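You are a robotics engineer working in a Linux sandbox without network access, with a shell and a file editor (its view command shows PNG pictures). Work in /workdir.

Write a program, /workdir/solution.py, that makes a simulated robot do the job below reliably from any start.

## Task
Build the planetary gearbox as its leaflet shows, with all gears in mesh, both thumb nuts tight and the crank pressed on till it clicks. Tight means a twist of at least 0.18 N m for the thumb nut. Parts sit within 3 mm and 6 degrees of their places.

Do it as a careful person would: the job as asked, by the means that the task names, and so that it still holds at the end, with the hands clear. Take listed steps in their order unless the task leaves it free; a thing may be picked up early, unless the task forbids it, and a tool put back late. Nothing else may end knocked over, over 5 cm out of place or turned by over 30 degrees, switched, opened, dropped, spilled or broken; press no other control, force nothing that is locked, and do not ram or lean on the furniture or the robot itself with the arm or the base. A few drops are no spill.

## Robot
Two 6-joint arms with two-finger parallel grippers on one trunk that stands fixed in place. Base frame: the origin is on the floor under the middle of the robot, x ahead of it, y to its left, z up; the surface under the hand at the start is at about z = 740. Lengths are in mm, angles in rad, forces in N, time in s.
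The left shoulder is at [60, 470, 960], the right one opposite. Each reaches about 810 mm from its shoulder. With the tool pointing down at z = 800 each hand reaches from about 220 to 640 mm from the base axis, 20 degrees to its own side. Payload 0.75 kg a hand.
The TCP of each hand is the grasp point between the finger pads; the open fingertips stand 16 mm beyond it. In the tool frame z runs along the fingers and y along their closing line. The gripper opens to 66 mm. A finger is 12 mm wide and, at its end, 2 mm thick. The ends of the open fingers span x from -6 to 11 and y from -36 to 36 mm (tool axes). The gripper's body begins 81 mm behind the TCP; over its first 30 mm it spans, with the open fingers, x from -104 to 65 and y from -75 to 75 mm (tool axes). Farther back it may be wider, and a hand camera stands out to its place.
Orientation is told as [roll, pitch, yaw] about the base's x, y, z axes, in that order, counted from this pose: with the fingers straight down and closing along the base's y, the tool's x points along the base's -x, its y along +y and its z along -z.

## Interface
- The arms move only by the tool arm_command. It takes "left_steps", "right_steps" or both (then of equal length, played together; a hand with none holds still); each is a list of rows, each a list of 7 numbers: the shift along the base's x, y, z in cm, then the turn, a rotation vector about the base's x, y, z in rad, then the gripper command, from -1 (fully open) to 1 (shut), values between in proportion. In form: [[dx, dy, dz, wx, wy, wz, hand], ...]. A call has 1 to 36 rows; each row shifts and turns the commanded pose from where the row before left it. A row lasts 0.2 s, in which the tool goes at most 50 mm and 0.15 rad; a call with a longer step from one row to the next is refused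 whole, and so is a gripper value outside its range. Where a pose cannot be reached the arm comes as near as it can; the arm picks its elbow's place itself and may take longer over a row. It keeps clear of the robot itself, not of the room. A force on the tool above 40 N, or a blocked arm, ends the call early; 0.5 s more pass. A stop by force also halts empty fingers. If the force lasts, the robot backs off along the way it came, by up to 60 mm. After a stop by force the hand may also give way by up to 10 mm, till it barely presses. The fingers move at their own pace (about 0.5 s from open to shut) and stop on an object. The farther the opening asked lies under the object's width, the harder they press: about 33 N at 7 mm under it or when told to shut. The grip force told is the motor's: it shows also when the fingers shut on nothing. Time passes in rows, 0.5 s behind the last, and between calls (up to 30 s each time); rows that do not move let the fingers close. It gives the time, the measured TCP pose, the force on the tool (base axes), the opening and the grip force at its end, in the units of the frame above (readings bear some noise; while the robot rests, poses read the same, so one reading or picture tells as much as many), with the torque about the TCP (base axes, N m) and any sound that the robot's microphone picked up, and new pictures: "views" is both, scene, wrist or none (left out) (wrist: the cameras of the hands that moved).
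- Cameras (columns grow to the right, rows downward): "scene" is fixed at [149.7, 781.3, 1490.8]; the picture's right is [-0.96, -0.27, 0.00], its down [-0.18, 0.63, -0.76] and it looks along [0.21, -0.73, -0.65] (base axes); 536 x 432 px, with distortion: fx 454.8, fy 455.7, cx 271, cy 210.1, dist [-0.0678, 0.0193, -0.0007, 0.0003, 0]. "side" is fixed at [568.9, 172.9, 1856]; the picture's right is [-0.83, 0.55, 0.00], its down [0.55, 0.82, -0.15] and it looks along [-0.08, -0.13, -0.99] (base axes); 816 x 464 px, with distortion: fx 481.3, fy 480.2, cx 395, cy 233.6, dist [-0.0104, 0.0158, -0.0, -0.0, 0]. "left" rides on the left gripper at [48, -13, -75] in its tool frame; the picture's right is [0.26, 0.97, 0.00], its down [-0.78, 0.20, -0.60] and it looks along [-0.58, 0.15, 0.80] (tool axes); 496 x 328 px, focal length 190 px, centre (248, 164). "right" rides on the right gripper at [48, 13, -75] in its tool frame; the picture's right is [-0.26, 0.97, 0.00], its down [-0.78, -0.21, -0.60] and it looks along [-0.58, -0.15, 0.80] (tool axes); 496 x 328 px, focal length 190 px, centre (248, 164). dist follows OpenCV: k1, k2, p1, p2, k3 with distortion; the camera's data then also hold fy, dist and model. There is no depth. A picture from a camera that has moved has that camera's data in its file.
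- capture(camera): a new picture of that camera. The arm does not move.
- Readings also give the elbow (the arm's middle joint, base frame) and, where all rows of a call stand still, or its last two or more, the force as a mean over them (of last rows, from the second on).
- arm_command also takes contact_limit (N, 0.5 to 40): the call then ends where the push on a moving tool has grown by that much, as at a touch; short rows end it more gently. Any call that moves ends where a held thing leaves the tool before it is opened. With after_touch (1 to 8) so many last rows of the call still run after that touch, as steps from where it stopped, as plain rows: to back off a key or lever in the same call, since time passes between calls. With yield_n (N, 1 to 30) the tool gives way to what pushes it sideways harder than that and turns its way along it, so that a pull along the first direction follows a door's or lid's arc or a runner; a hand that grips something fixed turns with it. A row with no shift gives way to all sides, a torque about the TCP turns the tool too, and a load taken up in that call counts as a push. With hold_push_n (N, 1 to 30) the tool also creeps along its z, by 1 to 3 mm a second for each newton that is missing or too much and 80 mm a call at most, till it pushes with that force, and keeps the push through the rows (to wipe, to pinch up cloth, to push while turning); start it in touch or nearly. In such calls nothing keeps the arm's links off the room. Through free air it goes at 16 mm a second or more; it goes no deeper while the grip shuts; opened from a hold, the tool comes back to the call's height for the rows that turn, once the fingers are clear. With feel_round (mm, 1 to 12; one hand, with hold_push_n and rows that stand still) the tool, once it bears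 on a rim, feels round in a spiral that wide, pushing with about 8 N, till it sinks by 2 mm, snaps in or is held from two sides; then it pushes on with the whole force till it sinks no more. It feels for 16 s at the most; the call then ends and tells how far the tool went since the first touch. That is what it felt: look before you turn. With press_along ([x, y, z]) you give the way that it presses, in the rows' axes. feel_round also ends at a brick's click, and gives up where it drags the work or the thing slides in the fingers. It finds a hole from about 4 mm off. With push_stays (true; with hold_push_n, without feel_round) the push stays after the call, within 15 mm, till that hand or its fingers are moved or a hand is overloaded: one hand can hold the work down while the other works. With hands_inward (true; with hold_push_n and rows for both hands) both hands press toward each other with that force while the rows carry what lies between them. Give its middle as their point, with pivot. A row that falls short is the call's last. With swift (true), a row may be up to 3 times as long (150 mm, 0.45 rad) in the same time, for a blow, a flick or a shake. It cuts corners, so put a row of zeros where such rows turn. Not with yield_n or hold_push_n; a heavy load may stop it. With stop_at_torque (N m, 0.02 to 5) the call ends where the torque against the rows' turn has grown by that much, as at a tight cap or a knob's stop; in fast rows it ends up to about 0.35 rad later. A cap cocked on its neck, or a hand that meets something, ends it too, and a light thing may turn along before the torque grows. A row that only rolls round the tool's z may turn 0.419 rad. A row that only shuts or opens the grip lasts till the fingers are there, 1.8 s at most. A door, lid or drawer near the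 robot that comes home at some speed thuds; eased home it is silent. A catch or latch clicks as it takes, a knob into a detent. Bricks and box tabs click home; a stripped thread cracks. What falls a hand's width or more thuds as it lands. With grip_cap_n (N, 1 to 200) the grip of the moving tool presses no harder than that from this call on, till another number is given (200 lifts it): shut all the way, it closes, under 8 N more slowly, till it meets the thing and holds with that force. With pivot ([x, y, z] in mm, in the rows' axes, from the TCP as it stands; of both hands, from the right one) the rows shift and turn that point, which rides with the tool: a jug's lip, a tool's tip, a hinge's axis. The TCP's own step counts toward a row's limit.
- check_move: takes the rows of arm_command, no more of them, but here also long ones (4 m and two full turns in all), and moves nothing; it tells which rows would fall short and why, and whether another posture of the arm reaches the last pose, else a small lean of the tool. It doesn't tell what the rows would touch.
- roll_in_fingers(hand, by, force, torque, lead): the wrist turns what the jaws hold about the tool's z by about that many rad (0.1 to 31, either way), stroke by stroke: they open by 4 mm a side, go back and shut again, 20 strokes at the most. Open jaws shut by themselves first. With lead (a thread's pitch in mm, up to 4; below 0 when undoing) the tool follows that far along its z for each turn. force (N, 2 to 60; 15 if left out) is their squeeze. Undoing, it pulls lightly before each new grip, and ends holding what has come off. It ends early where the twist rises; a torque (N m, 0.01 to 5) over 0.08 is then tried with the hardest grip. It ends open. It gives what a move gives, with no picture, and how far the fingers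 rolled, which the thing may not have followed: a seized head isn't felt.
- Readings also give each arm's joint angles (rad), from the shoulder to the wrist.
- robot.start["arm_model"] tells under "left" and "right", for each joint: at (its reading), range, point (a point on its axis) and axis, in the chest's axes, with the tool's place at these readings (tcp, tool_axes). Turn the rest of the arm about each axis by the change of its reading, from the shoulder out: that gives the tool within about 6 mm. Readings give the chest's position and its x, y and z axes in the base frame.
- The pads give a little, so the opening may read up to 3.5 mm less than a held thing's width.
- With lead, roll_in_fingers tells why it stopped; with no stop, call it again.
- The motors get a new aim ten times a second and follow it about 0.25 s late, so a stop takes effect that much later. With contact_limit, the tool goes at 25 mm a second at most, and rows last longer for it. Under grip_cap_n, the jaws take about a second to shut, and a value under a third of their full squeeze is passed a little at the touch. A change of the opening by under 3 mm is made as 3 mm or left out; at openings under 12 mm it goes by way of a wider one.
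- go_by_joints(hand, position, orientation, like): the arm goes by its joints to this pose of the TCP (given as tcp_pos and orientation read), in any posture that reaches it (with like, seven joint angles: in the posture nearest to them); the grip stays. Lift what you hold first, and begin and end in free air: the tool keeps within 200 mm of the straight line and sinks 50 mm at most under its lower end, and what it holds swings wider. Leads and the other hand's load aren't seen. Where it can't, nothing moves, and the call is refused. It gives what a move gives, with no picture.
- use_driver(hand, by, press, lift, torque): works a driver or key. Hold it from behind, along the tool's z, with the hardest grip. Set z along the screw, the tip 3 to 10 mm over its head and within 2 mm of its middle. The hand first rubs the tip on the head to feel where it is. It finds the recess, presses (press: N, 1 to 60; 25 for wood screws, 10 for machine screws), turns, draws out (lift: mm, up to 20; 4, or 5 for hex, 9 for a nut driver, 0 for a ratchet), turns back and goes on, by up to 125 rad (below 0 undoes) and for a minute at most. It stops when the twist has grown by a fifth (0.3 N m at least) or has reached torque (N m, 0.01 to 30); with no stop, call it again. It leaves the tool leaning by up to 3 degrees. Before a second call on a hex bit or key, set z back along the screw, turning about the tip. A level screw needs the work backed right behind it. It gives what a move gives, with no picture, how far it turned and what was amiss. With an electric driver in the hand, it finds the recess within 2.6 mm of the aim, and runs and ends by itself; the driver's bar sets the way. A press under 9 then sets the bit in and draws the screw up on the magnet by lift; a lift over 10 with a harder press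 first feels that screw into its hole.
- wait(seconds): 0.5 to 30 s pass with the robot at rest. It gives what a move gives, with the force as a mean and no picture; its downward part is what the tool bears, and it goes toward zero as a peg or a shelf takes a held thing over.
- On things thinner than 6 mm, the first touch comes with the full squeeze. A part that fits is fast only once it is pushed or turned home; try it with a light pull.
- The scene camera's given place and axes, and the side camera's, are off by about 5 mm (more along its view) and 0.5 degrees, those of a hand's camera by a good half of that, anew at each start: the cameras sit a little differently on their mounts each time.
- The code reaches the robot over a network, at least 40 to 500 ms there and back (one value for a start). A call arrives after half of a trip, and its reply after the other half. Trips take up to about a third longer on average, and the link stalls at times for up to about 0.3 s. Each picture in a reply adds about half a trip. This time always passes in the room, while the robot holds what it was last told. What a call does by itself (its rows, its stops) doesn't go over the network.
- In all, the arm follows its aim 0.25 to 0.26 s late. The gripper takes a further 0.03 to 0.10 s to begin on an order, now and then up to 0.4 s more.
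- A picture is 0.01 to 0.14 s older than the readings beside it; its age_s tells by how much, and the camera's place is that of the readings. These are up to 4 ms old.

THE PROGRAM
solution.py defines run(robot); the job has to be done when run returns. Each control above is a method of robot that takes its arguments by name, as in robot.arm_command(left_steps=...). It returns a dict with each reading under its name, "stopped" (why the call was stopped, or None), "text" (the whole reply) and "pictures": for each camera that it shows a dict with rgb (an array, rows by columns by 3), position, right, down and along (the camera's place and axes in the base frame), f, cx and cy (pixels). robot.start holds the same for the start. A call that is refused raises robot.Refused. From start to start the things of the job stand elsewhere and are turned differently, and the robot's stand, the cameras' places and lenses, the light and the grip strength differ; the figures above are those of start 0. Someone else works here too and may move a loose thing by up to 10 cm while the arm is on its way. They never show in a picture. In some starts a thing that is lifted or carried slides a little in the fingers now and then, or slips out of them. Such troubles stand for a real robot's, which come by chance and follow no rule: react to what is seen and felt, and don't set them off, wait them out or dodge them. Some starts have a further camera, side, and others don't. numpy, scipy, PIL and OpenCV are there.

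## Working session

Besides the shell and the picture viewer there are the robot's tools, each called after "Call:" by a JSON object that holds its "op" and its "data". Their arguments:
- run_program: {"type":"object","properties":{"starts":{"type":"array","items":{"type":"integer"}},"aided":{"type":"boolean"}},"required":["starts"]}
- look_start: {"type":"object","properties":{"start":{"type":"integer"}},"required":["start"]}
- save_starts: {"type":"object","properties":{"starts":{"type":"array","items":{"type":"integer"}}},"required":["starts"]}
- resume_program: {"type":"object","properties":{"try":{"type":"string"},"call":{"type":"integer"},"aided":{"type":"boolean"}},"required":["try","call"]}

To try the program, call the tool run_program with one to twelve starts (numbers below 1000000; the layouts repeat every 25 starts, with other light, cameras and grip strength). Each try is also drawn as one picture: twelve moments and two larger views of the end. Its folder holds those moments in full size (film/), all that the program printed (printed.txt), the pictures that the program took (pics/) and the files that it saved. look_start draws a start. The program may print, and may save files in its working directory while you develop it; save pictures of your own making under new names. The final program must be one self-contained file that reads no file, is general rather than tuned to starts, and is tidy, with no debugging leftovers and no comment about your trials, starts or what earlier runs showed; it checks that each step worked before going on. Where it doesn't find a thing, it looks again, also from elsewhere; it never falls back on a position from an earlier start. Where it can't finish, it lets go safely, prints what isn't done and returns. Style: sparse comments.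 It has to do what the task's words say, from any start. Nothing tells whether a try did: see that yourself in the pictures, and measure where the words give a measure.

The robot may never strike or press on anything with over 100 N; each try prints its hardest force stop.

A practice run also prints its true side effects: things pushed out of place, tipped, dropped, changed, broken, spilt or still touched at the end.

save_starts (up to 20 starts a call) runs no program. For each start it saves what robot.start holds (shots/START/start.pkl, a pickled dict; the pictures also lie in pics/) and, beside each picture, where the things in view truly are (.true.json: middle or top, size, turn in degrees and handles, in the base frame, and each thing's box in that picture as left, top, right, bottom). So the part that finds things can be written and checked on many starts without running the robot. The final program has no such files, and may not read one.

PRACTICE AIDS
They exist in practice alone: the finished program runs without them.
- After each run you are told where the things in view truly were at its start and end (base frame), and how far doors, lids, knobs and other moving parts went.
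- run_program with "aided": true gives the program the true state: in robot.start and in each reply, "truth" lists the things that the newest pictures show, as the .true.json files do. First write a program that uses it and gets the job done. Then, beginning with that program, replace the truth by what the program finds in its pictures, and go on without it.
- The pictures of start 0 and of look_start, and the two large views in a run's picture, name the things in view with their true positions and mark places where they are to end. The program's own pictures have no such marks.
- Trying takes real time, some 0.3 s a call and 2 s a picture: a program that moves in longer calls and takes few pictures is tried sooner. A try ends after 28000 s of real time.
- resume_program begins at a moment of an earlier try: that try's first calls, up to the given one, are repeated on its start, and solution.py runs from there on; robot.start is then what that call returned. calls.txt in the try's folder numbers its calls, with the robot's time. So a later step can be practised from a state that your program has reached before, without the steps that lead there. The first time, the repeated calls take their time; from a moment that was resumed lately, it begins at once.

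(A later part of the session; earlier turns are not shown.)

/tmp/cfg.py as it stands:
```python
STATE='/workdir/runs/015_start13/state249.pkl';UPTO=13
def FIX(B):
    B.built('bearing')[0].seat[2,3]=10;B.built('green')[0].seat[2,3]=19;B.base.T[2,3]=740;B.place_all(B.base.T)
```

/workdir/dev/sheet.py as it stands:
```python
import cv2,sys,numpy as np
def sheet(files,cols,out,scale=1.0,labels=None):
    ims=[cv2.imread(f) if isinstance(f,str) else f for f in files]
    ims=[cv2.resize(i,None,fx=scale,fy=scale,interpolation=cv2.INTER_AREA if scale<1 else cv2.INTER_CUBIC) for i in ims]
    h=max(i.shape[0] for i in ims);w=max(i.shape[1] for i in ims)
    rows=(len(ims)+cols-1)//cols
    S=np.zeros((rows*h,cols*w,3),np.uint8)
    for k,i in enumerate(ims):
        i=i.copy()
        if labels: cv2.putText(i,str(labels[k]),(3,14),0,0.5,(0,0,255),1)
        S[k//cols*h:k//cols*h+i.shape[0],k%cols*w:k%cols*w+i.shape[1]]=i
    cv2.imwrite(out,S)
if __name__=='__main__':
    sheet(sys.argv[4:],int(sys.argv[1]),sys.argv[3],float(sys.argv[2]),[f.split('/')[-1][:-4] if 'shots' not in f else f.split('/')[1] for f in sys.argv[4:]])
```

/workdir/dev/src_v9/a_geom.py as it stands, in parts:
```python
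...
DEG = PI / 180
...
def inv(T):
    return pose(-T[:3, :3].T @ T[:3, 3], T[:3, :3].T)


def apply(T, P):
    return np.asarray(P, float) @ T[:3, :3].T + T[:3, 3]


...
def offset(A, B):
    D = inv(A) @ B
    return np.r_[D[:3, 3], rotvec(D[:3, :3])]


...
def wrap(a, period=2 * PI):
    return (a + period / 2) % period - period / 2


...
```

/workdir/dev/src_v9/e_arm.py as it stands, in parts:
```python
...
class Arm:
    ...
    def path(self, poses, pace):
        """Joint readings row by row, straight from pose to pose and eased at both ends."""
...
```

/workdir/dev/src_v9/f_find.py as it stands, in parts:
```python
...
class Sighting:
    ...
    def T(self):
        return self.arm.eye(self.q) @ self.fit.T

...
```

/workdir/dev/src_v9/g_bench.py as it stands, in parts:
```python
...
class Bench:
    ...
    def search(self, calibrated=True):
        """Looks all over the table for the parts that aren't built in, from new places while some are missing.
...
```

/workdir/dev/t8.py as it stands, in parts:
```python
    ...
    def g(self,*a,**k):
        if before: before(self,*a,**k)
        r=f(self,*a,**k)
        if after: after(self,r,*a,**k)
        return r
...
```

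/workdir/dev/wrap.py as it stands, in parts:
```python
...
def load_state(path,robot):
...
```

```bash
cd /workdir && cat > dev/bias2.py <<'EOF'
exec(open('/workdir/dev/lib.py').read())
import re
exec(open('/workdir/dev/wrap.py').read().split("DEBUG=[False];PROXY=[None]")[1].split('def hook')[0])
np.set_printoptions(precision=1,suppress=True)
# at the end of an insertion: held part against the gearbox as seen after letting go, in the tool's axes
for d in sorted(glob.glob('/workdir/runs/%s_start*'%sys.argv[1])):
    if not os.path.exists(d+'/notes.txt'): continue
    L=open(d+'/notes.txt').read().split('\n');S=sorted(int(f.split('state')[-1][:-4]) for f in glob.glob(d+'/state*.pkl'));tr=[]
    for l in L:
        if 'STEP' in l or '] put' in l: tr=[]
        m=re.search(r'lower \w+ short (\S+)',l)
        if m: tr.append(m.group(1))
        m=re.match(r'\[(\d+)\] inserted (\w+) \[(.*)\]',l)
        if m and m.group(2)==sys.argv[2]:
            n=int(m.group(1));off=np.array(m.group(3).split(),float);s=[x for x in S if n<=x<n+40]
            if not s: continue
            B=load_state(f'{d}/state{s[0]}.pkl',None);part,g,seat,left=B.latest;a=g.arm
            P=left@a.carried;o=offset(seat,P);R=left[:3,:3].T@seat[:3,:3]
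            ear=[apply(a.carried,[s*62,0,0])[:2] for s in (-1,1)]
            print(d[-11:],n,a.name[0],'side',int(np.sign(inv(g.T)[1,3])),'off',(R@o[:3]),'rot',R@o[3:]/DEG,'grip-rot',offset(a.gripped,a.carried)[3:]/DEG,'ear',ear[0].round(),len(tr))
EOF
python3 dev/bias2.py '04[378]' ring | cut -c1-170
```

```text
/043_start1 225 l side 1 off [ 0.5  0.4 -1.5] rot [-0.2  0.2 -0. ] grip-rot [-0.4  2.3 -2.5] ear [60. 68.] 2
/043_start1 380 l side -1 off [ 0.6 -0.3  0.4] rot [ 0.1  0.1 -0.1] grip-rot [-0.4 -0.2  2.1] ear [-56. -72.] 1
/043_start2 235 l side -1 off [-0.3 -0.6  0.1] rot [ 0.3 -0.2 -0.1] grip-rot [ 0.2  0.  -0.2] ear [ 61. -73.] 1
/043_start2 385 l side -1 off [-0.7 -1.  -0.1] rot [ 0.1 -0.  -0. ] grip-rot [ 0.3  0.2 -1.5] ear [ 49. -91.] 1
043_start20 246 l side 1 off [ 0.4 -0.  -0.6] rot [ 0.   0.1 -0.1] grip-rot [-0.2  0.1  0.4] ear [-41.   7.] 3
043_start20 421 l side -1 off [-0.3 -1.  -0.1] rot [ 0.3 -0.   0.1] grip-rot [0.1 0.2 2.1] ear [ 59. -67.] 1
043_start24 334 l side 1 off [ 0.4 -0.8 -0.1] rot [-0.  -0.  -0.1] grip-rot [-0.3  0.2 -1.7] ear [46.  6.] 1
043_start24 497 l side 1 off [-0.6  0.3 -0.5] rot [-0.1 -0.3 -0.1] grip-rot [ 0.2  0.5 -2.3] ear [-60.  30.] 1
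/043_start3 232 l side -1 off [-1.5  0.4 -1. ] rot [-0.  -0.3 -0. ] grip-rot [-0.2 -0.   0.2] ear [-46. -89.] 1
/043_start3 414 l side -1 off [-0.3 -1.4 -0.2] rot [ 0.4  0.  -0.1] grip-rot [ 0.1  0.2 -1.8] ear [ 49. -91.] 1
047_start15 226 l side -1 off [-1.4 -0.4  1. ] rot [-0.1 -0.   0. ] grip-rot [-0.6  1.   1.1] ear [-49. -16.] 1
047_start24 304 l side -1 off [-0.6 -1.  -0.5] rot [ 0.1  0.  -0.2] grip-rot [0. 0. 0.] ear [ 64. -30.] 1
047_start24 586 l side -1 off [-0.3 -0.9  0.4] rot [ 0.3 -0.   0. ] grip-rot [0.2 0.1 2.1] ear [ 60. -67.] 1
047_start26 296 l side 1 off [ 0.  -1.3 -1.1] rot [-0.   0.2  0. ] grip-rot [ 0.1 -0.2 -0.4] ear [57. 68.] 8
047_start26 462 l side -1 off [-0.4  0.3 -0.3] rot [0.1 0.1 0.1] grip-rot [-0.   0.  -0.1] ear [-55. -71.] 1
047_start29 272 l side -1 off [-1.  -0.2 -0.9] rot [0.3 0.2 0. ] grip-rot [-0.7 -0.9 -3.6] ear [ 64. -50.] 3
047_start29 473 l side -1 off [-0.3 -0.1 -0.6] rot [ 0.1 -0.1  0.1] grip-rot [ 0.5 -0.   0.4] ear [-62. -54.] 2
047_start30 215 l side -1 off [ 0.1  0.5 -0.7] rot [-0.   0.1 -0.1] grip-rot [-0.  -0.1  0.3] ear [-45. -90.] 2
047_start30 413 l side -1 off [-0.3  0.1 -1.4] rot [0.1 0.1 0.2] grip-rot [0. 0. 0.] ear [-44. -91.] 1
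047_start31 255 l side 1 off [-0.5  0.3 -0.7] rot [-0.1  0.  -0.1] grip-rot [ 0.2  0.1 -0.1] ear [-49.  10.] 2
047_start31 441 l side -1 off [-0.  -1.1  0.8] rot [ 0.2 -0.1 -0. ] grip-rot [ 0.1 -0.  -0.2] ear [ 50. -90.] 1
048_start15 214 l side 1 off [-1.   0.4  0.3] rot [-0.1 -0.2  0.1] grip-rot [ 0.2 -0.3  2.3] ear [-46.  86.] 1
048_start15 367 l side 1 off [-0.8  0.5 -0.4] rot [-0.1 -0.1  0. ] grip-rot [ 0.  -0.2 -2. ] ear [-56.  73.] 1
048_start19 218 l side 1 off [ 0.   0.5 -0.6] rot [-0.1  0.1  0.2] grip-rot [-0.4  0.   1.9] ear [54. 11.] 1
048_start19 369 l side 1 off [-1.1  0.9 -0.3] rot [-0.3 -0.1  0.2] grip-rot [-0.   0.2  1.6] ear [-53.  24.] 1
048_start23 263 l side 1 off [ 0.1  0.1 -0.5] rot [ 0.2  0.2 -0. ] grip-rot [-1.5 -0.5  0.9] ear [51. 10.] 2
048_start23 431 l side 1 off [ 0.1 -0.6 -0.4] rot [-0.1  0.   0. ] grip-rot [-3.7  2.7  2.3] ear [-41.   7.] 4
048_start27 277 l side 1 off [ 1.3 -0.6 -1.2] rot [0.1 0.3 0.2] grip-rot [-0.1  0.   0. ] ear [53. 10.] 1
048_start27 477 l side 1 off [ 1.5 -0.  -0.5] rot [-0.3  0.1 -0. ] grip-rot [ 0.4  2.  -0.2] ear [-56.  67.] 4
048_start28 237 l side 1 off [-0.8  0.6 -1.6] rot [-0.1 -0.  -0.1] grip-rot [0. 0. 0.] ear [-58.  46.] 1
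048_start28 419 l side 1 off [-1.   0.7 -0.6] rot [-0.   0.1  0. ] grip-rot [0.1 0.3 1.7] ear [-54.  24.] 1
048_start29 262 l side 1 off [-0.   0.5 -0.2] rot [-0.2  0.  -0.3] grip-rot [-0.3 -0.4 -1.8] ear [63. 45.] 1
048_start29 427 l side 1 off [-0.1 -0.7  0.1] rot [ 0.3 -0.1 -0. ] grip-rot [ 0.2  0.2 -2. ] ear [-58.  30.] 1
048_start32 269 l side 1 off [ 0.2 -0.8 -1.3] rot [0.1 0.1 0.3] grip-rot [-1.4  2.   0.2] ear [-42.   7.] 4
048_start32 634 l side 1 off [-0.9 -1.5 -0.3] rot [-0.1  0.   0.1] grip-rot [ 0.1 -0.1  0.1] ear [-55.  67.] 8
048_start33 268 l side 1 off [-0.4 -0.2 -0.7] rot [-0.1  0.1  0.1] grip-rot [ 0.4 -0.1  2.4] ear [-46.  86.] 1
048_start33 407 l side 1 off [ 0.2 -0.2 -0.4] rot [-0.   0.2 -0.1] grip-rot [-0.3  0.2 -1.6] ear [46.  6.] 1
048_start34 194 l side 1 off [-0.3 -0.1 -0.2] rot [-0.   0.1  0. ] grip-rot [0.3 0.  1.4] ear [-42.   6.] 1
048_start34 397 l side 1 off [-0.5 -0.5  0.7] rot [0.  0.1 0.1] grip-rot [ 0.4  0.1 -2.7] ear [58. 25.] 2
048_start35 374 l side 1 off [ 0.6  0.3 -1.5] rot [-0.1 -0.1 -0.1] grip-rot [ 0.8 -2.5  0.5] ear [65. 51.] 4
048_start35 540 l side 1 off [ 0.6  1.6 -1.1] rot [-0.3 -0.1 -0. ] grip-rot [0. 0. 0.] ear [-57.  45.] 1
```

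```bash
cd /workdir && grep -H "left the tool\|slipped out\|heard thud\|thud" runs/0[34]*/notes.txt | grep -v TROUBLE | cut -c6-110 | head -20; grep -H "slid [gsbcpn]\|slid red" runs/04[1378]*/notes.txt | cut -c6-110; cat dev/at.py dev/cfg.py; grep -n "" runs/043_start23/notes.txt | sed -n '/STEP 3/,$p' | head -12 | cut -c1-140
```

```text
030_start3/notes.txt:[110] STOP stopped in row 3 (right hand): the held thing left the tool; the commande
035_start10/notes.txt:[101] STOP stopped in row 5 (left hand): the held thing left the tool; the commande
035_start10/notes.txt:[506] STOP stopped in row 9 (left hand): the held thing left the tool; the commande
035_start11/notes.txt:[329] heard thud [ -5.8 -11.9  -4.2]
035_start12/notes.txt:[512] STOP stopped in row 10 (left hand): the held thing left the tool; the command
035_start12/notes.txt:[601] STOP stopped in row 8 (left hand): the held thing left the tool; the commande
035_start13/notes.txt:[62] heard thud [ 0.4 -1.2 -3.3]
041_start15/notes.txt:[405] STOP stopped in row 7 (left hand): the held thing left the tool; the commande
041_start15/notes.txt:[457] STOP stopped in row 9 (left hand): the held thing left the tool; the commande
041_start17/notes.txt:[353] STOP stopped in row 16 (right hand): the held thing left the tool; the comman
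041_start19/notes.txt:[210] STOP stopped in row 6 (right hand): the held thing left the tool; the command
043_start23/notes.txt:[175] STOP stopped in row 19 (right hand): the held thing left the tool; the comman
043_start23/notes.txt:[175] heard thud [0.5 1.3 0.5]
047_start29/notes.txt:[866] STOP stopped in row 7 (right hand): the held thing left the tool; the command
041_start0/notes.txt:[97] slid bridge [0.5 0.1 6.3] [0.1 0.2 0.1]
041_start0/notes.txt:[160] slid sun [-1.5 -0.7  4.1] [ -1.4   5.1 -11.4]
041_start15/notes.txt:[696] slid bridge [-0.9  0.3  0. ] [-0.1  5.6 -0.2]
041_start17/notes.txt:[407] slid red [ 2.1 -0.4  3.8] [-2.  -9.3  2.4]
041_start18/notes.txt:[532] slid bridge [0.  0.1 0.1] [ 0.4 -7.5  0. ]
041_start18/notes.txt:[550] slid bridge [ 0.4 -0.  -0.2] [ 0.7 -8.2 -0. ]
043_start1/notes.txt:[572] slid bridge [ 0.1  0.2 -0. ] [ 0.3 -4.7  0.2]
043_start24/notes.txt:[216] slid green [ 2.4 -0.1 -1.1] [-0.4 -5.9 -1.6]
047_start31/notes.txt:[364] slid red [-1.2 -0.4  1.4] [-1.2 -6.6 -2.8]
048_start35/notes.txt:[213] slid green [0.4 0.2 0. ] [0.3 6.5 0.4]
048_start35/notes.txt:[232] slid green [ 0.5  0.  -0.4] [0.4 8.1 0.3]
exec(open('/workdir/dev/lib.py').read())
# at.py RUN:START N: write dev/cfg.py with the state before, and the last aim
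d=rundir(*sys.argv[1].split(':'));N=int(sys.argv[2]);f=open(d+'/log.pkl','rb');n=0
while True:
    try: e=pickle.load(f)
    except EOFError: break
    if e['kind']=='call':
        n=e['n']
        if n>N: break
    if e['kind']=='go': g=e
s=max(x for x in (int(p.split('state')[-1][:-4]) for p in glob.glob(d+'/state*.pkl')) if x<=N)
open('/workdir/dev/cfg.py','w').write(f"STATE='{d}/state{s}.pkl';HAND={int(g['hand']=='right')};AIM=np.array({g['aim'].tolist()});LAG=np.array({g['lag'].tolist()});WANT=np.array({g['want'].tolist()})\n")
STATE='/workdir/runs/043_start20/state555.pkl';HAND=1;AIM=np.array([1.0077175675350867, 0.8146105690312858, 1.0343208098396486, 0.008471882457617408, 1.3173152809805455, 0.0016611786101185947]);LAG=np.array([[0.002289262279774853, 0.005157819506424421, 0.02199124708633301, 0.006015236352486715, -0.014564978171403937, 0.0016099733764016685], [-0.008108709666891199, -0.02476093481119472, 0.017991247086333005, 0.003462346629942466, -0.016164978171403936, -0.004187180119956327]]);WANT=np.array([1.0048078438415284, 0.8163274683402675, 1.0597571809058777, 0.011934229087559879, 1.3027503028091416, -0.0025260015098377414])
20:[163] STEP 3 the green
21:[174] pick green right lean 0 at [ 410.8 -401.1  742.1] w 52.4 cost 1.6
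22:[175] STOP stopped in row 19 (right hand): the held thing left the tool; the commanded pose is now the measured one
23:[175] heard thud [0.5 1.3 0.5]
24:[175] TROUBLE the right arm was stopped on its way: stopped in row 19 (right hand): the held thing left the tool; the commanded pose is n
25:[303] search 16 ['green']
26:[305] stands green 14.9 False score 0.00 [-0.1 -0.1] None
27:[310] TROUBLE the green wasn't gripped
28:[438] search 16 ['green']
29:[440] stands green 14.4 False score 0.00 [-0. -0.] None
30:[447] TROUBLE the green wasn't gripped
31:[575] search 16 ['green']
```

```bash
cd /workdir; ls; wc -l src/*; cat dev/mk.sh; ls runs | tail -20
```

```text
__pycache__
dev
pics
runs
shots
solution.py
src
start0
   97 src/a_geom.py
  135 src/b_shape.py
   50 src/c_parts.py
  160 src/d_vision.py
  290 src/e_arm.py
  242 src/f_find.py
  407 src/g_bench.py
  477 src/h_job.py
 1858 total
#!/bin/bash
cd /workdir; cat src/[a-z]_*.py "$@" > solution.py; python3 -m py_compile solution.py && wc -l solution.py
047_start23
047_start24
047_start26
047_start27
047_start28
047_start29
047_start30
047_start31
047_start32
047_start33
048_start15
048_start19
048_start23
048_start27
048_start28
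048_start29
048_start32
048_start33
048_start34
048_start35
```

```bash
cd /workdir; cat src/a_geom.py src/c_parts.py
```

```text
"""Builds the planetary gearbox with two soft arms, guided by the hand cameras."""
import functools
import itertools

import cv2
import numpy as np
from scipy.spatial import ConvexHull
from scipy.spatial.transform import Rotation

PI = np.pi
DEG = PI / 180
TABLE = 740.0
UP = np.array([0.0, 0.0, 1.0])
DOWN = np.diag([-1.0, 1.0, -1.0])
norm = np.linalg.norm


# ---------------------------------------------------------------- poses

def rot(w):
    return cv2.Rodrigues(np.asarray(w, float))[0]


def rotvec(R):
    axis = np.array([R[2, 1] - R[1, 2], R[0, 2] - R[2, 0], R[1, 0] - R[0, 1]]) / 2
    cosine = (np.trace(R) - 1) / 2
    return unit(axis) * np.arctan2(norm(axis), cosine) if cosine > -0.9 else Rotation.from_matrix(R).as_rotvec()


def rot_y(a):
    return rot([0, a, 0])


def rot_z(a):
    return rot([0, 0, a])


def pose(p=(0, 0, 0), R=None):
    T = np.eye(4)
    T[:3, 3] = p
    if R is not None:
        T[:3, :3] = R
    return T


def flat_pose(x, y, z=TABLE, yaw=0.0):
    return pose([x, y, z], rot_z(yaw))


def inv(T):
    return pose(-T[:3, :3].T @ T[:3, 3], T[:3, :3].T)


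def apply(T, P):
    return np.asarray(P, float) @ T[:3, :3].T + T[:3, 3]


def nudged(T, x):
    """T shifted by x[:3] and turned by x[3:], in its own axes."""
    return T @ pose(x[:3], rot(x[3:]))


def offset(A, B):
    D = inv(A) @ B
    return np.r_[D[:3, 3], rotvec(D[:3, :3])]


def shifted(T, d):
    return pose(d) @ T


def turned(T, w, about):
    return pose(about) @ pose(R=rot(w)) @ pose(-np.asarray(about, float)) @ T


def unit(v):
    return v / (norm(v, axis=-1, keepdims=True) + 1e-12)


def wrap(a, period=2 * PI):
    return (a + period / 2) % period - period / 2


def heading(v):
    return np.arctan2(v[1], v[0])


def yaw_of(T):
    return heading(T[:, 0])


def on_table(T):
    return flat_pose(*T[:2, 3], yaw=yaw_of(T))


def polar(r, a):
    return np.array([r * np.cos(a), r * np.sin(a), 0.0])


# ---------------------------------------------------------------- the parts

STUD_X, STUD_TOP = 62.0, 92.0
PLATE = np.array([77.3, 54.3])
PINS = np.array([polar(30, k * 2 * PI / 3) for k in range(3)])
CARRIERS, METAL = ("green", "red"), ("sun", "bearing")


def cuboid(x, y, z0, z1):
    return slab([(-x, -y), (x, -y), (x, y), (-x, y)], z0, z1)


def teeth(height):
    return around(tooth(11.5, 17.1, 2.2, 0.6, height, 1.4, 0.9), 12)


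def carrier_arms(z0, z1):
    return around(slab([(5, -12), (5, 12), (37.3, -6.3), (37.3, 6.3)], z0, z1), 3)


def at_pins(z0, z1):
    return [(x, y, 5, z0, z1) for x, y, _ in PINS]


def at_studs(r, z0, z1):
    return [(x, 0, r, z0, z1) for x in (-STUD_X, STUD_X)]


SHAPES = dict(
    base=Shape(None, [*at_studs(8.6, 10, 31), *at_studs(2.5, 31, 82), *at_studs(2.5, 82, STUD_TOP), (0, 0, 4.8, 10, 65)],
               [cuboid(*PLATE, 4, 10)], spacing=2.5),
    bearing=Shape(None, [(0, 0, 11.8, 0, 3.1), (0, 0, 10.6, 3.1, 5.9), (0, 0, 11.8, 5.9, 9)],
                  bores=[(0, 0, 5.3, 0, 8), (0, 0, 6, 8, 9)], spacing=1.0),
    planet=Shape("yellow", [(0, 0, 12, 0, 14)], teeth(14), [(0, 0, 5.2, 0, 14)], spacing=1.3),
    ring=Shape("blue", [(0, 0, 54.5, 0, 20), *at_studs(8.3, 0, 20)], around(tooth(48.3, 43, 3.1, 0.7, 20, 1.8, 0.6), 36),
               [(0, 0, 47.8, 0, 20), *at_studs(3.9, 0, 20)], spacing=2.2),
    green=Shape("green", [(0, 0, 23.7, 0, 12), (0, 0, 16, 12, 17)], carrier_arms(12, 17), [(0, 0, 5.2, 0, 17)], at_pins(17, 29)),
    red=Shape("red", [(0, 0, 12, 0, 15), (0, 0, 16, 15, 20)], carrier_arms(15, 20) + teeth(16), [(0, 0, 5.2, 0, 20)], at_pins(20, 32.2)),
    sun=Shape(None, [(0, 0, 12, 0, 15), (0, 0, 9, 15, 25), (0, 0, 6, 25, 36)], teeth(15), spacing=1.3),
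    bridge=Shape("glossy black", [], [cuboid(72, 18, 0, 8)], [(0, 0, 9.5, 0, 8), *at_studs(3.2, 0, 8)], spacing=2.0),
    nut=Shape("glossy black", [(0, 0, 12.5, 4, 14)], [], [(0, 0, 3.3, 0, 14)], [(0, 0, 8, 0, 4)], spacing=1.0),
    crank=Shape("orange", [(0, 0, 12, 0, 11.5), (34.2, 0, 8.2, 0, 7.8), (34.2, 0, 7, 7.8, 30.4)],
                [slab([(8, -8.4), (8, 8.4), (34.2, -8.2), (34.2, 8.2)], 0, 7.8)], [(0, 0, 6.4, 0, 11.5)], spacing=1.2))
PERIOD = dict(base=PI, bearing=0, planet=PI / 6, ring=PI, green=2 * PI / 3, red=2 * PI / 3, sun=PI / 6, bridge=PI, nut=0, crank=2 * PI)
COUNT = dict(base=1, bearing=1, planet=6, ring=2, green=1, red=1, sun=1, bridge=1, nut=2, crank=1)
# How the parts can lie on the table: upright, but the crank also on either side.
RESTS = {name: [np.eye(4)] for name in SHAPES}
RESTS["crank"] += [pose([0, 0, 12], rot_y(6.8 * DEG) @ rot([side * 92 * DEG, 0, 0])) for side in (-1, 1)]
```

```bash
cd /workdir; cat src/b_shape.py src/d_vision.py
```

```text
# ---------------------------------------------------------------- shapes

class Shape:
    """A part made of upright cylinders (x, y, r, z0, z1), convex blocks and bores.

    It keeps sample points along its edges, and voxels to tell what it hides."""
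    CELL = 0.5

    def __init__(self, paint, rounds=(), blocks=(), bores=(), metal=(), spacing=1.6):
        self.paint, self.spacing = paint, spacing
        self.rounds = [(*c, True) for c in rounds] + [(*c, False) for c in metal]
        corners = [np.array([[x - r, y - r, z0], [x + r, y + r, z1]]) for x, y, r, z0, z1, _ in self.rounds]
        corners = np.vstack(corners + list(blocks))
        self.low, self.high = corners.min(0), corners.max(0)
        self.origin = self.low - 2 * self.CELL
        self.solid = np.zeros(((self.high - self.origin) / self.CELL).astype(int) + 3, bool)
        edges = []
        for x, y, r, z0, z1, painted in self.rounds:
            self._fill_round(x, y, r, z0, z1, True)
            edges += [self._rim(x, y, r, z0, 1, -1, painted), self._rim(x, y, r, z1, 1, 1, painted)]
        cut = [(x, y, r, z0, z1, False) for x, y, r, z0, z1 in bores]
        for c in cut:
            self._fill_round(*c)
        for block in blocks:
            edges += self._add_block(block)
        for c in cut:
            if c[2] < 20:
                self._fill_round(*c)
        for x, y, r, z0, z1 in bores:
            edges += [self._rim(x, y, r, z0, -1, -1, True), self._rim(x, y, r, z1, -1, 1, True)]
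        edges = np.vstack(edges)
        P, N1, N2 = edges[:, :3], edges[:, 6:9], edges[:, 9:12]
        free = ~self.holds(P + 0.7 * N1 - 0.3 * N2) & ~self.holds(P + 0.7 * N2 - 0.3 * N1)
        blunt = (N1 * N2).sum(1) > 0.5
        self.edges = edges[np.where(blunt, ~self.holds(P + 0.6 * unit(N1 + N2)), free)]
        sides = [self._rim(x, y, r, z, 1, 1, 0)[:, :3] for x, y, r, z0, z1, _ in self.rounds for z in np.arange(z0 + 4, z1, 6)]
        skin = np.vstack([self.edges[:, :3], *sides])
        self.skin = skin[np.unique((skin / 3).round(), axis=0, return_index=True)[1]]

    def _cells(self, low, high):
        a, b = ((np.array([low, high]) - self.origin) / self.CELL).astype(int)
        box = tuple(slice(max(i, 0), min(j + 1, n)) for i, j, n in zip(a, b, self.solid.shape))
        axes = [(np.arange(s.start, s.stop) + 0.5) * self.CELL + o for s, o in zip(box, self.origin)]
        return self.solid[box], np.meshgrid(*axes, indexing="ij", sparse=True)

    def _fill_round(self, x, y, r, z0, z1, value):
        cells, (X, Y, Z) = self._cells([x - r, y - r, z0], [x + r, y + r, z1])
        cells[((X - x) ** 2 + (Y - y) ** 2 < r * r) & (Z > z0) & (Z < z1)] = value

    def _rim(self, x, y, r, z, outward, upward, painted):
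        a = np.linspace(0, 2 * PI, max(16, int(2 * PI * r / self.spacing)), endpoint=False)
        c, s, o = np.cos(a), np.sin(a), np.zeros(len(a))
        return np.c_[x + r * c, y + r * s, o + z, -s, c, o, outward * c, outward * s, o, o, o, o + upward, o + painted]

    def _add_block(self, V):
        hull = ConvexHull(V)
        cells, (X, Y, Z) = self._cells(V.min(0), V.max(0))
        inside = True
        for a, b, c, d in np.unique(hull.equations.round(5), axis=0):
            inside = inside & (a * X + b * Y + c * Z + d < 0)
        cells |= inside
        edges = []
        for i, others in enumerate(hull.neighbors):
            for j in others[others > i]:
                n1, n2 = hull.equations[i, :3], hull.equations[j, :3]
                if n1 @ n2 < 0.99:
                    a, b = V[np.intersect1d(hull.simplices[i], hull.simplices[j])]
                    n = int(norm(b - a) / self.spacing + 0.3)
                    along = (np.arange(n)[:, None] + 0.5) / max(n, 1)
                    edges.append(np.c_[a + along * (b - a), np.tile(np.r_[unit(b - a), n1, n2, 1], (n, 1))])
        return edges

    def holds(self, P):
        i = ((P - self.origin) / self.CELL).astype(np.int32)
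        np.clip(i, 0, np.array(self.solid.shape, np.int32) - 1, out=i)
        return self.solid[i[..., 0], i[..., 1], i[..., 2]]

    def blocks_rays(self, eye, P, beyond=False):
        """Whether the part lies on the way from the eye to each point (or behind it)."""
        length = norm(P - eye, axis=1)
        D = (P - eye) / length[:, None] + 1e-9
        a, b = (self.low - eye) / D, (self.high - eye) / D
        near, far = np.maximum(np.minimum(a, b).max(1), 0), np.maximum(a, b).min(1)
        near, far = (np.maximum(near, length), far) if beyond else (near, np.minimum(far, length))
        hit = np.zeros(len(P), bool)
        k = np.flatnonzero(far > near)
        if len(k):
            n = int(min((far - near)[k].max() / 0.9, 70)) + 2
            t = near[k, None] + (far - near)[k, None] * np.linspace(0, 1, n)
            hit[k] = self.holds(eye + t[..., None] * D[k, None]).any(1)
        return hit

    def outline(self, eye):
        """The edge points seen from the eye: place, tangent, outward direction, and whether
        the part's paint ends there."""
        rows = [self.edges]
        for x, y, r, z0, z1, painted in self.rounds:
            d = eye[:2] - [x, y]
            if norm(d) > r + 1:
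                z = np.arange(z0 + 1, z1 - 0.5, self.spacing)
                for side in (-1, 1):
                    n = polar(1, heading(d) + side * np.arccos(r / norm(d)))
                    toward = 0.1 * np.r_[unit(d), 0]
                    row = np.r_[x + r * n[0], y + r * n[1], 0, UP, n + toward, n - toward, painted]
                    rows.append(row + np.outer(z, np.eye(13)[2]))
        E = np.vstack(rows)
        view = unit(eye - E[:, :3])
        f1, f2 = (E[:, 6:9] * view).sum(1), (E[:, 9:12] * view).sum(1)
        rim = (f1 > 0) != (f2 > 0)
        crease = (np.minimum(f1, f2) > 0.15) & ((E[:, 6:9] * E[:, 9:12]).sum(1) < 0.3)
        keep = (rim | crease) & (np.abs((E[:, 3:6] * view).sum(1)) < 0.97)
        E, view, rim = E[keep], view[keep], rim[keep]
        P, mean = E[:, :3], unit(E[:, 6:9] + E[:, 9:12])
        out = unit(np.cross(E[:, 3:6], view))
        out *= np.where((out * mean).sum(1) < 0, -1, 1)[:, None]
        probe = P + 0.6 * np.where(rim[:, None], out, mean)
        seen = ~self.blocks_rays(eye, probe)
        border = rim & (E[:, 12] > 0) & ~self.blocks_rays(eye, probe + 0.3 * out, beyond=True)
        return P[seen], E[seen, 3:6], out[seen], border[seen]


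def slab(outline, z0, z1):
    return np.array([[x, y, z] for z in (z0, z1) for x, y in outline], float)


def around(block, n):
    return [block @ rot_z(2 * PI * k / n).T for k in range(n)]


def tooth(root, tip, root_half, tip_half, height, point, drop):
    """A tooth on the x axis, with pointed ends."""
    flanks = slab([(root, -root_half), (root, root_half), (tip, -tip_half), (tip, tip_half)], point, height - point)
    return np.vstack([flanks, [[root, 0, 0], [root, 0, height], [tip, 0, drop], [tip, 0, height - drop]]])

# ---------------------------------------------------------------- pictures

def ramp(x, low, high):
    return np.clip((x - low) / (high - low), 0, 1)


def sample(image, uv):
    flat = uv.reshape(len(uv), -1, 2).astype(np.float32)
    out = cv2.remap(image, flat, None, cv2.INTER_LINEAR, borderMode=cv2.BORDER_REPLICATE)
    return out.reshape(uv.shape[:-1] + image.shape[2:])


def slopes(image):
    return np.dstack([cv2.Sobel(image, cv2.CV_32F, 1, 0), cv2.Sobel(image, cv2.CV_32F, 0, 1)]) / 8


class Picture:
    """A picture, white balanced so that the table top reads 1."""

    def __init__(self, shot):
        self.shot, self.arm, self.q = shot, None, None
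        self.read = pose(shot["position"], np.c_[shot["right"], shot["down"], shot["along"]])
        self.f, self.centre = shot["f"], np.array([shot["cx"], shot["cy"]]) - 0.5
        self.raw = shot["rgb"]
        self.size = np.array(self.raw.shape[1::-1])
        self.free = np.ones(self.raw.shape[:2], np.float32)
        self.balance(self.raw[::3, ::3].reshape(-1, 3))

    def balance(self, pixels):
        level = pixels.mean(1)
        grey = pixels[(np.ptp(pixels, axis=1) < 0.22 * level) & (level > 75) & (level < 235)]
        self.rgb = self.raw / np.float32(np.median(grey, 0) if len(grey) > 100 else 150)

    @property
    def eye(self):
        return self.arm.eye(self.q)

    def project(self, Q):
        return Q[..., :2] / np.maximum(Q[..., 2:], 1.0) * self.f + self.centre

    def rays(self, uv):
        uv = (np.asarray(uv, float) - self.centre) / self.f
        return unit(np.concatenate([uv, np.ones(uv.shape[:-1] + (1,))], -1))

    def inside(self, uv, margin=2):
        return ((uv > margin) & (uv < self.size - 1 - margin)).all(-1)

    def hide(self, points):
        uv = self.project(apply(inv(self.eye), points))
        hull = cv2.convexHull(np.clip(uv, -3000, 3000).round().astype(np.int32))
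        cv2.fillConvexPoly(self.free, hull, 0)
        cv2.polylines(self.free, [hull], True, 0, 2)

    @functools.lru_cache(8)
    def paint(self, name):
        """How much each pixel looks like that paint, from 0 to 1."""
        r, g, b = cv2.split(cv2.GaussianBlur(self.rgb, (0, 0), 0.6))
        top = np.maximum(np.maximum(r, g), b) + 0.08
        low = np.minimum(np.minimum(r, g), b)
        hue, tint = (g - b) / np.maximum(r - b, 0.02), (top - 0.08 - low) / top
        return {
            "yellow": lambda: ramp((r - b) / top, 0.18, 0.38) * ramp(hue, 0.48, 0.6) * ramp(hue, 1.2, 1.05),
            "orange": lambda: ramp((r - b) / top, 0.25, 0.45) * ramp(hue, 0.15, 0.24) * ramp(hue, 0.58, 0.48),
            "red": lambda: ramp((r - g) / top, 0.15, 0.33) * ramp(hue, 0.24, 0.14),
            "green": lambda: ramp((g - r) / top, 0.12, 0.28) * ramp((g - b) / top, 0.08, 0.18),
            "blue": lambda: ramp((b - r) / top, 0.2, 0.38) * ramp((b - g) / top, 0.1, 0.2),
            "black": lambda: ramp(top, 0.9, 0.65) * ramp(tint, 0.4, 0.25),
            "paper": lambda: ramp(low, 1.12, 1.3),
            "table": lambda: ramp(low, 0.5, 0.65) * ramp(low, 1.35, 1.18) * ramp(tint, 0.25, 0.15),
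            "metal": lambda: cv2.dilate(ramp(norm(slopes(g), axis=2), 0.012, 0.04), np.ones((3, 3)))
            * ramp(cv2.blur(tint, (5, 5)), 0.26, 0.16) * ramp(cv2.blur(g, (7, 7)), 0.55, 0.7),
        }[name.split()[-1]]().astype(np.float32)


class Edges:
    """The places across a model's edges where the picture has an edge."""
    STEP, PEAKS = 0.5, 4

    def __init__(self, pic, T, parts, screens, reach):
        eye, found, whole = inv(T)[:3, 3], [], 1
        for shape, place in parts:
            P, along, out, border = shape.outline(apply(inv(place), eye))
            P, along, out = apply(place, P), along @ place[:3, :3].T, out @ place[:3, :3].T
            Q, whole = apply(T, P), whole + len(P)
            uv = pic.project(Q)
            keep = pic.inside(uv, 3) & (Q[:, 2] > 15)
            if keep.any():
                keep &= sample(pic.free, uv[:, None])[:, 0] > 0.5
            for other, spot in [*parts, *screens]:
                if spot is not place and keep.any():
                    back = inv(spot)
                    keep[keep] = ~other.blocks_rays(apply(back, eye), apply(back, P[keep] + 0.7 * out[keep]))
            if keep.any():
                P, uv = P[keep], uv[keep]
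                t = unit(pic.project(apply(T, P + 0.1 * along[keep])) - uv)
                n = t[:, ::-1] * [1, -1]
                n *= np.sign(((pic.project(apply(T, P + 0.1 * out[keep])) - uv) * n).sum(1) + 1e-9)[:, None]
                found.append((P, uv, n, *self._peaks(pic, uv, n, t, reach, shape.paint, border[keep])))
        self.count = sum(len(f[0]) for f in found)
        self.share = self.count / whole
        if found:
            self.P, self.uv, self.n, self.at, self.power, self.worth = map(np.concatenate, zip(*found))

    def _peaks(self, pic, uv, n, t, reach, paint, border):
        s = np.arange(-reach - 2, reach + 2.1, self.STEP)
        line = uv[:, None] + s[:, None] * n[:, None]
        colour = sum(sample(pic.rgb, line + k * t[:, None]) for k in (-0.7, 0, 0.7)) / 3
        slope = norm(colour[:, 2:] - colour[:, :-2], axis=2) / (2 * self.STEP * np.sqrt(3))
        slope = cv2.GaussianBlur(slope, (5, 1), 0.9)[:, 2:-2]
        power = slope ** 2 / (slope ** 2 + (0.035 * (colour[:, 3:-3].mean(2) + 0.3)) ** 2)
        worth = np.ones(len(uv))
        if paint not in (None, "glossy black"):
            like = sample(pic.paint(paint), line)
            within, beyond = like[:, :-6], like[:, 6:]
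            power *= np.where(border[:, None], 0.05 + 0.95 * within * (1 - 0.75 * beyond),
                              0.05 + 0.95 * np.maximum(within, beyond))
            worth[~border] = 0.6
        power *= (sample(pic.free, line[:, 3:-3]) > 0.5) & pic.inside(line[:, 3:-3], 1)
        a, b, c = slope[:, :-2], slope[:, 1:-1], slope[:, 2:]
        power = power[:, 1:-1] * ((b > a) & (b >= c)) * (0.5 + 0.5 * b / (b.max(1, keepdims=True) + 1e-6))
        at = s[4:-4] + self.STEP * np.clip(0.5 * (a - c) / np.minimum(a - 2 * b + c, -1e-9), -1, 1)
        best = np.argsort(-power, axis=1)[:, :self.PEAKS]
        return np.take_along_axis(at, best, 1), np.take_along_axis(power, best, 1), worth

    def pull(self, pic, T, width):
        """Residuals across the edges at pose T, their weights and their Jacobian."""
        Q = apply(T, self.P)
        gap = self.at - ((pic.project(Q) - self.uv) * self.n).sum(1)[:, None]
        w = self.power * np.exp(-0.5 * (gap / width) ** 2)
        mass = w.sum(1)
        residual = (w * gap).sum(1) / (mass + 1e-9)
        g = np.c_[self.n, -(self.n * Q[:, :2]).sum(1) / Q[:, 2]] * (pic.f / Q[:, 2:]) @ T[:3, :3]
        return residual, self.worth * 1.2 * mass / (mass + 0.2), np.c_[g, np.cross(self.P, g)], w.max(1)


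class Fit:
    def __init__(self, T, score=0.0, count=0, share=0.0, info=None):
        self.T, self.score, self.count, self.share = T, score, count, share
        self.info = np.zeros((6, 6)) if info is None else info


def fit_pose(pic, parts, T, spread, screens=(), reaches=(8, 4, 2), prior=None):
    """Fits rigidly joined (shape, place) parts to a picture. T takes their frame to the
    camera's; spread is its doubt in mm and rad along their axes. The screens, given in
    the camera's frame, only hide."""
    prior = T if prior is None else prior
    stiff = np.diag(np.asarray(spread, float) ** -2.0)
    for reach in reaches:
        edges = Edges(pic, T, parts, [(s, inv(T) @ place) for s, place in screens], reach + 1)
        if edges.count < 12:
            return Fit(T)
        for width in np.maximum(reach * np.array([0.6, 0.6, 0.5, 0.4, 0.3, 0.3]), 0.7):
            r, w, J, near = edges.pull(pic, T, width)
            w = w / (1 + 0.4 * width ** 2)
            info = J.T @ (J * w[:, None])
            T = nudged(T, np.linalg.solve(info + stiff, J.T @ (w * r) + stiff @ offset(T, prior)))
    near = edges.pull(pic, T, 0.9)[3]
    return Fit(T, float(np.average(near, weights=edges.worth)), edges.count, edges.share, info)
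```

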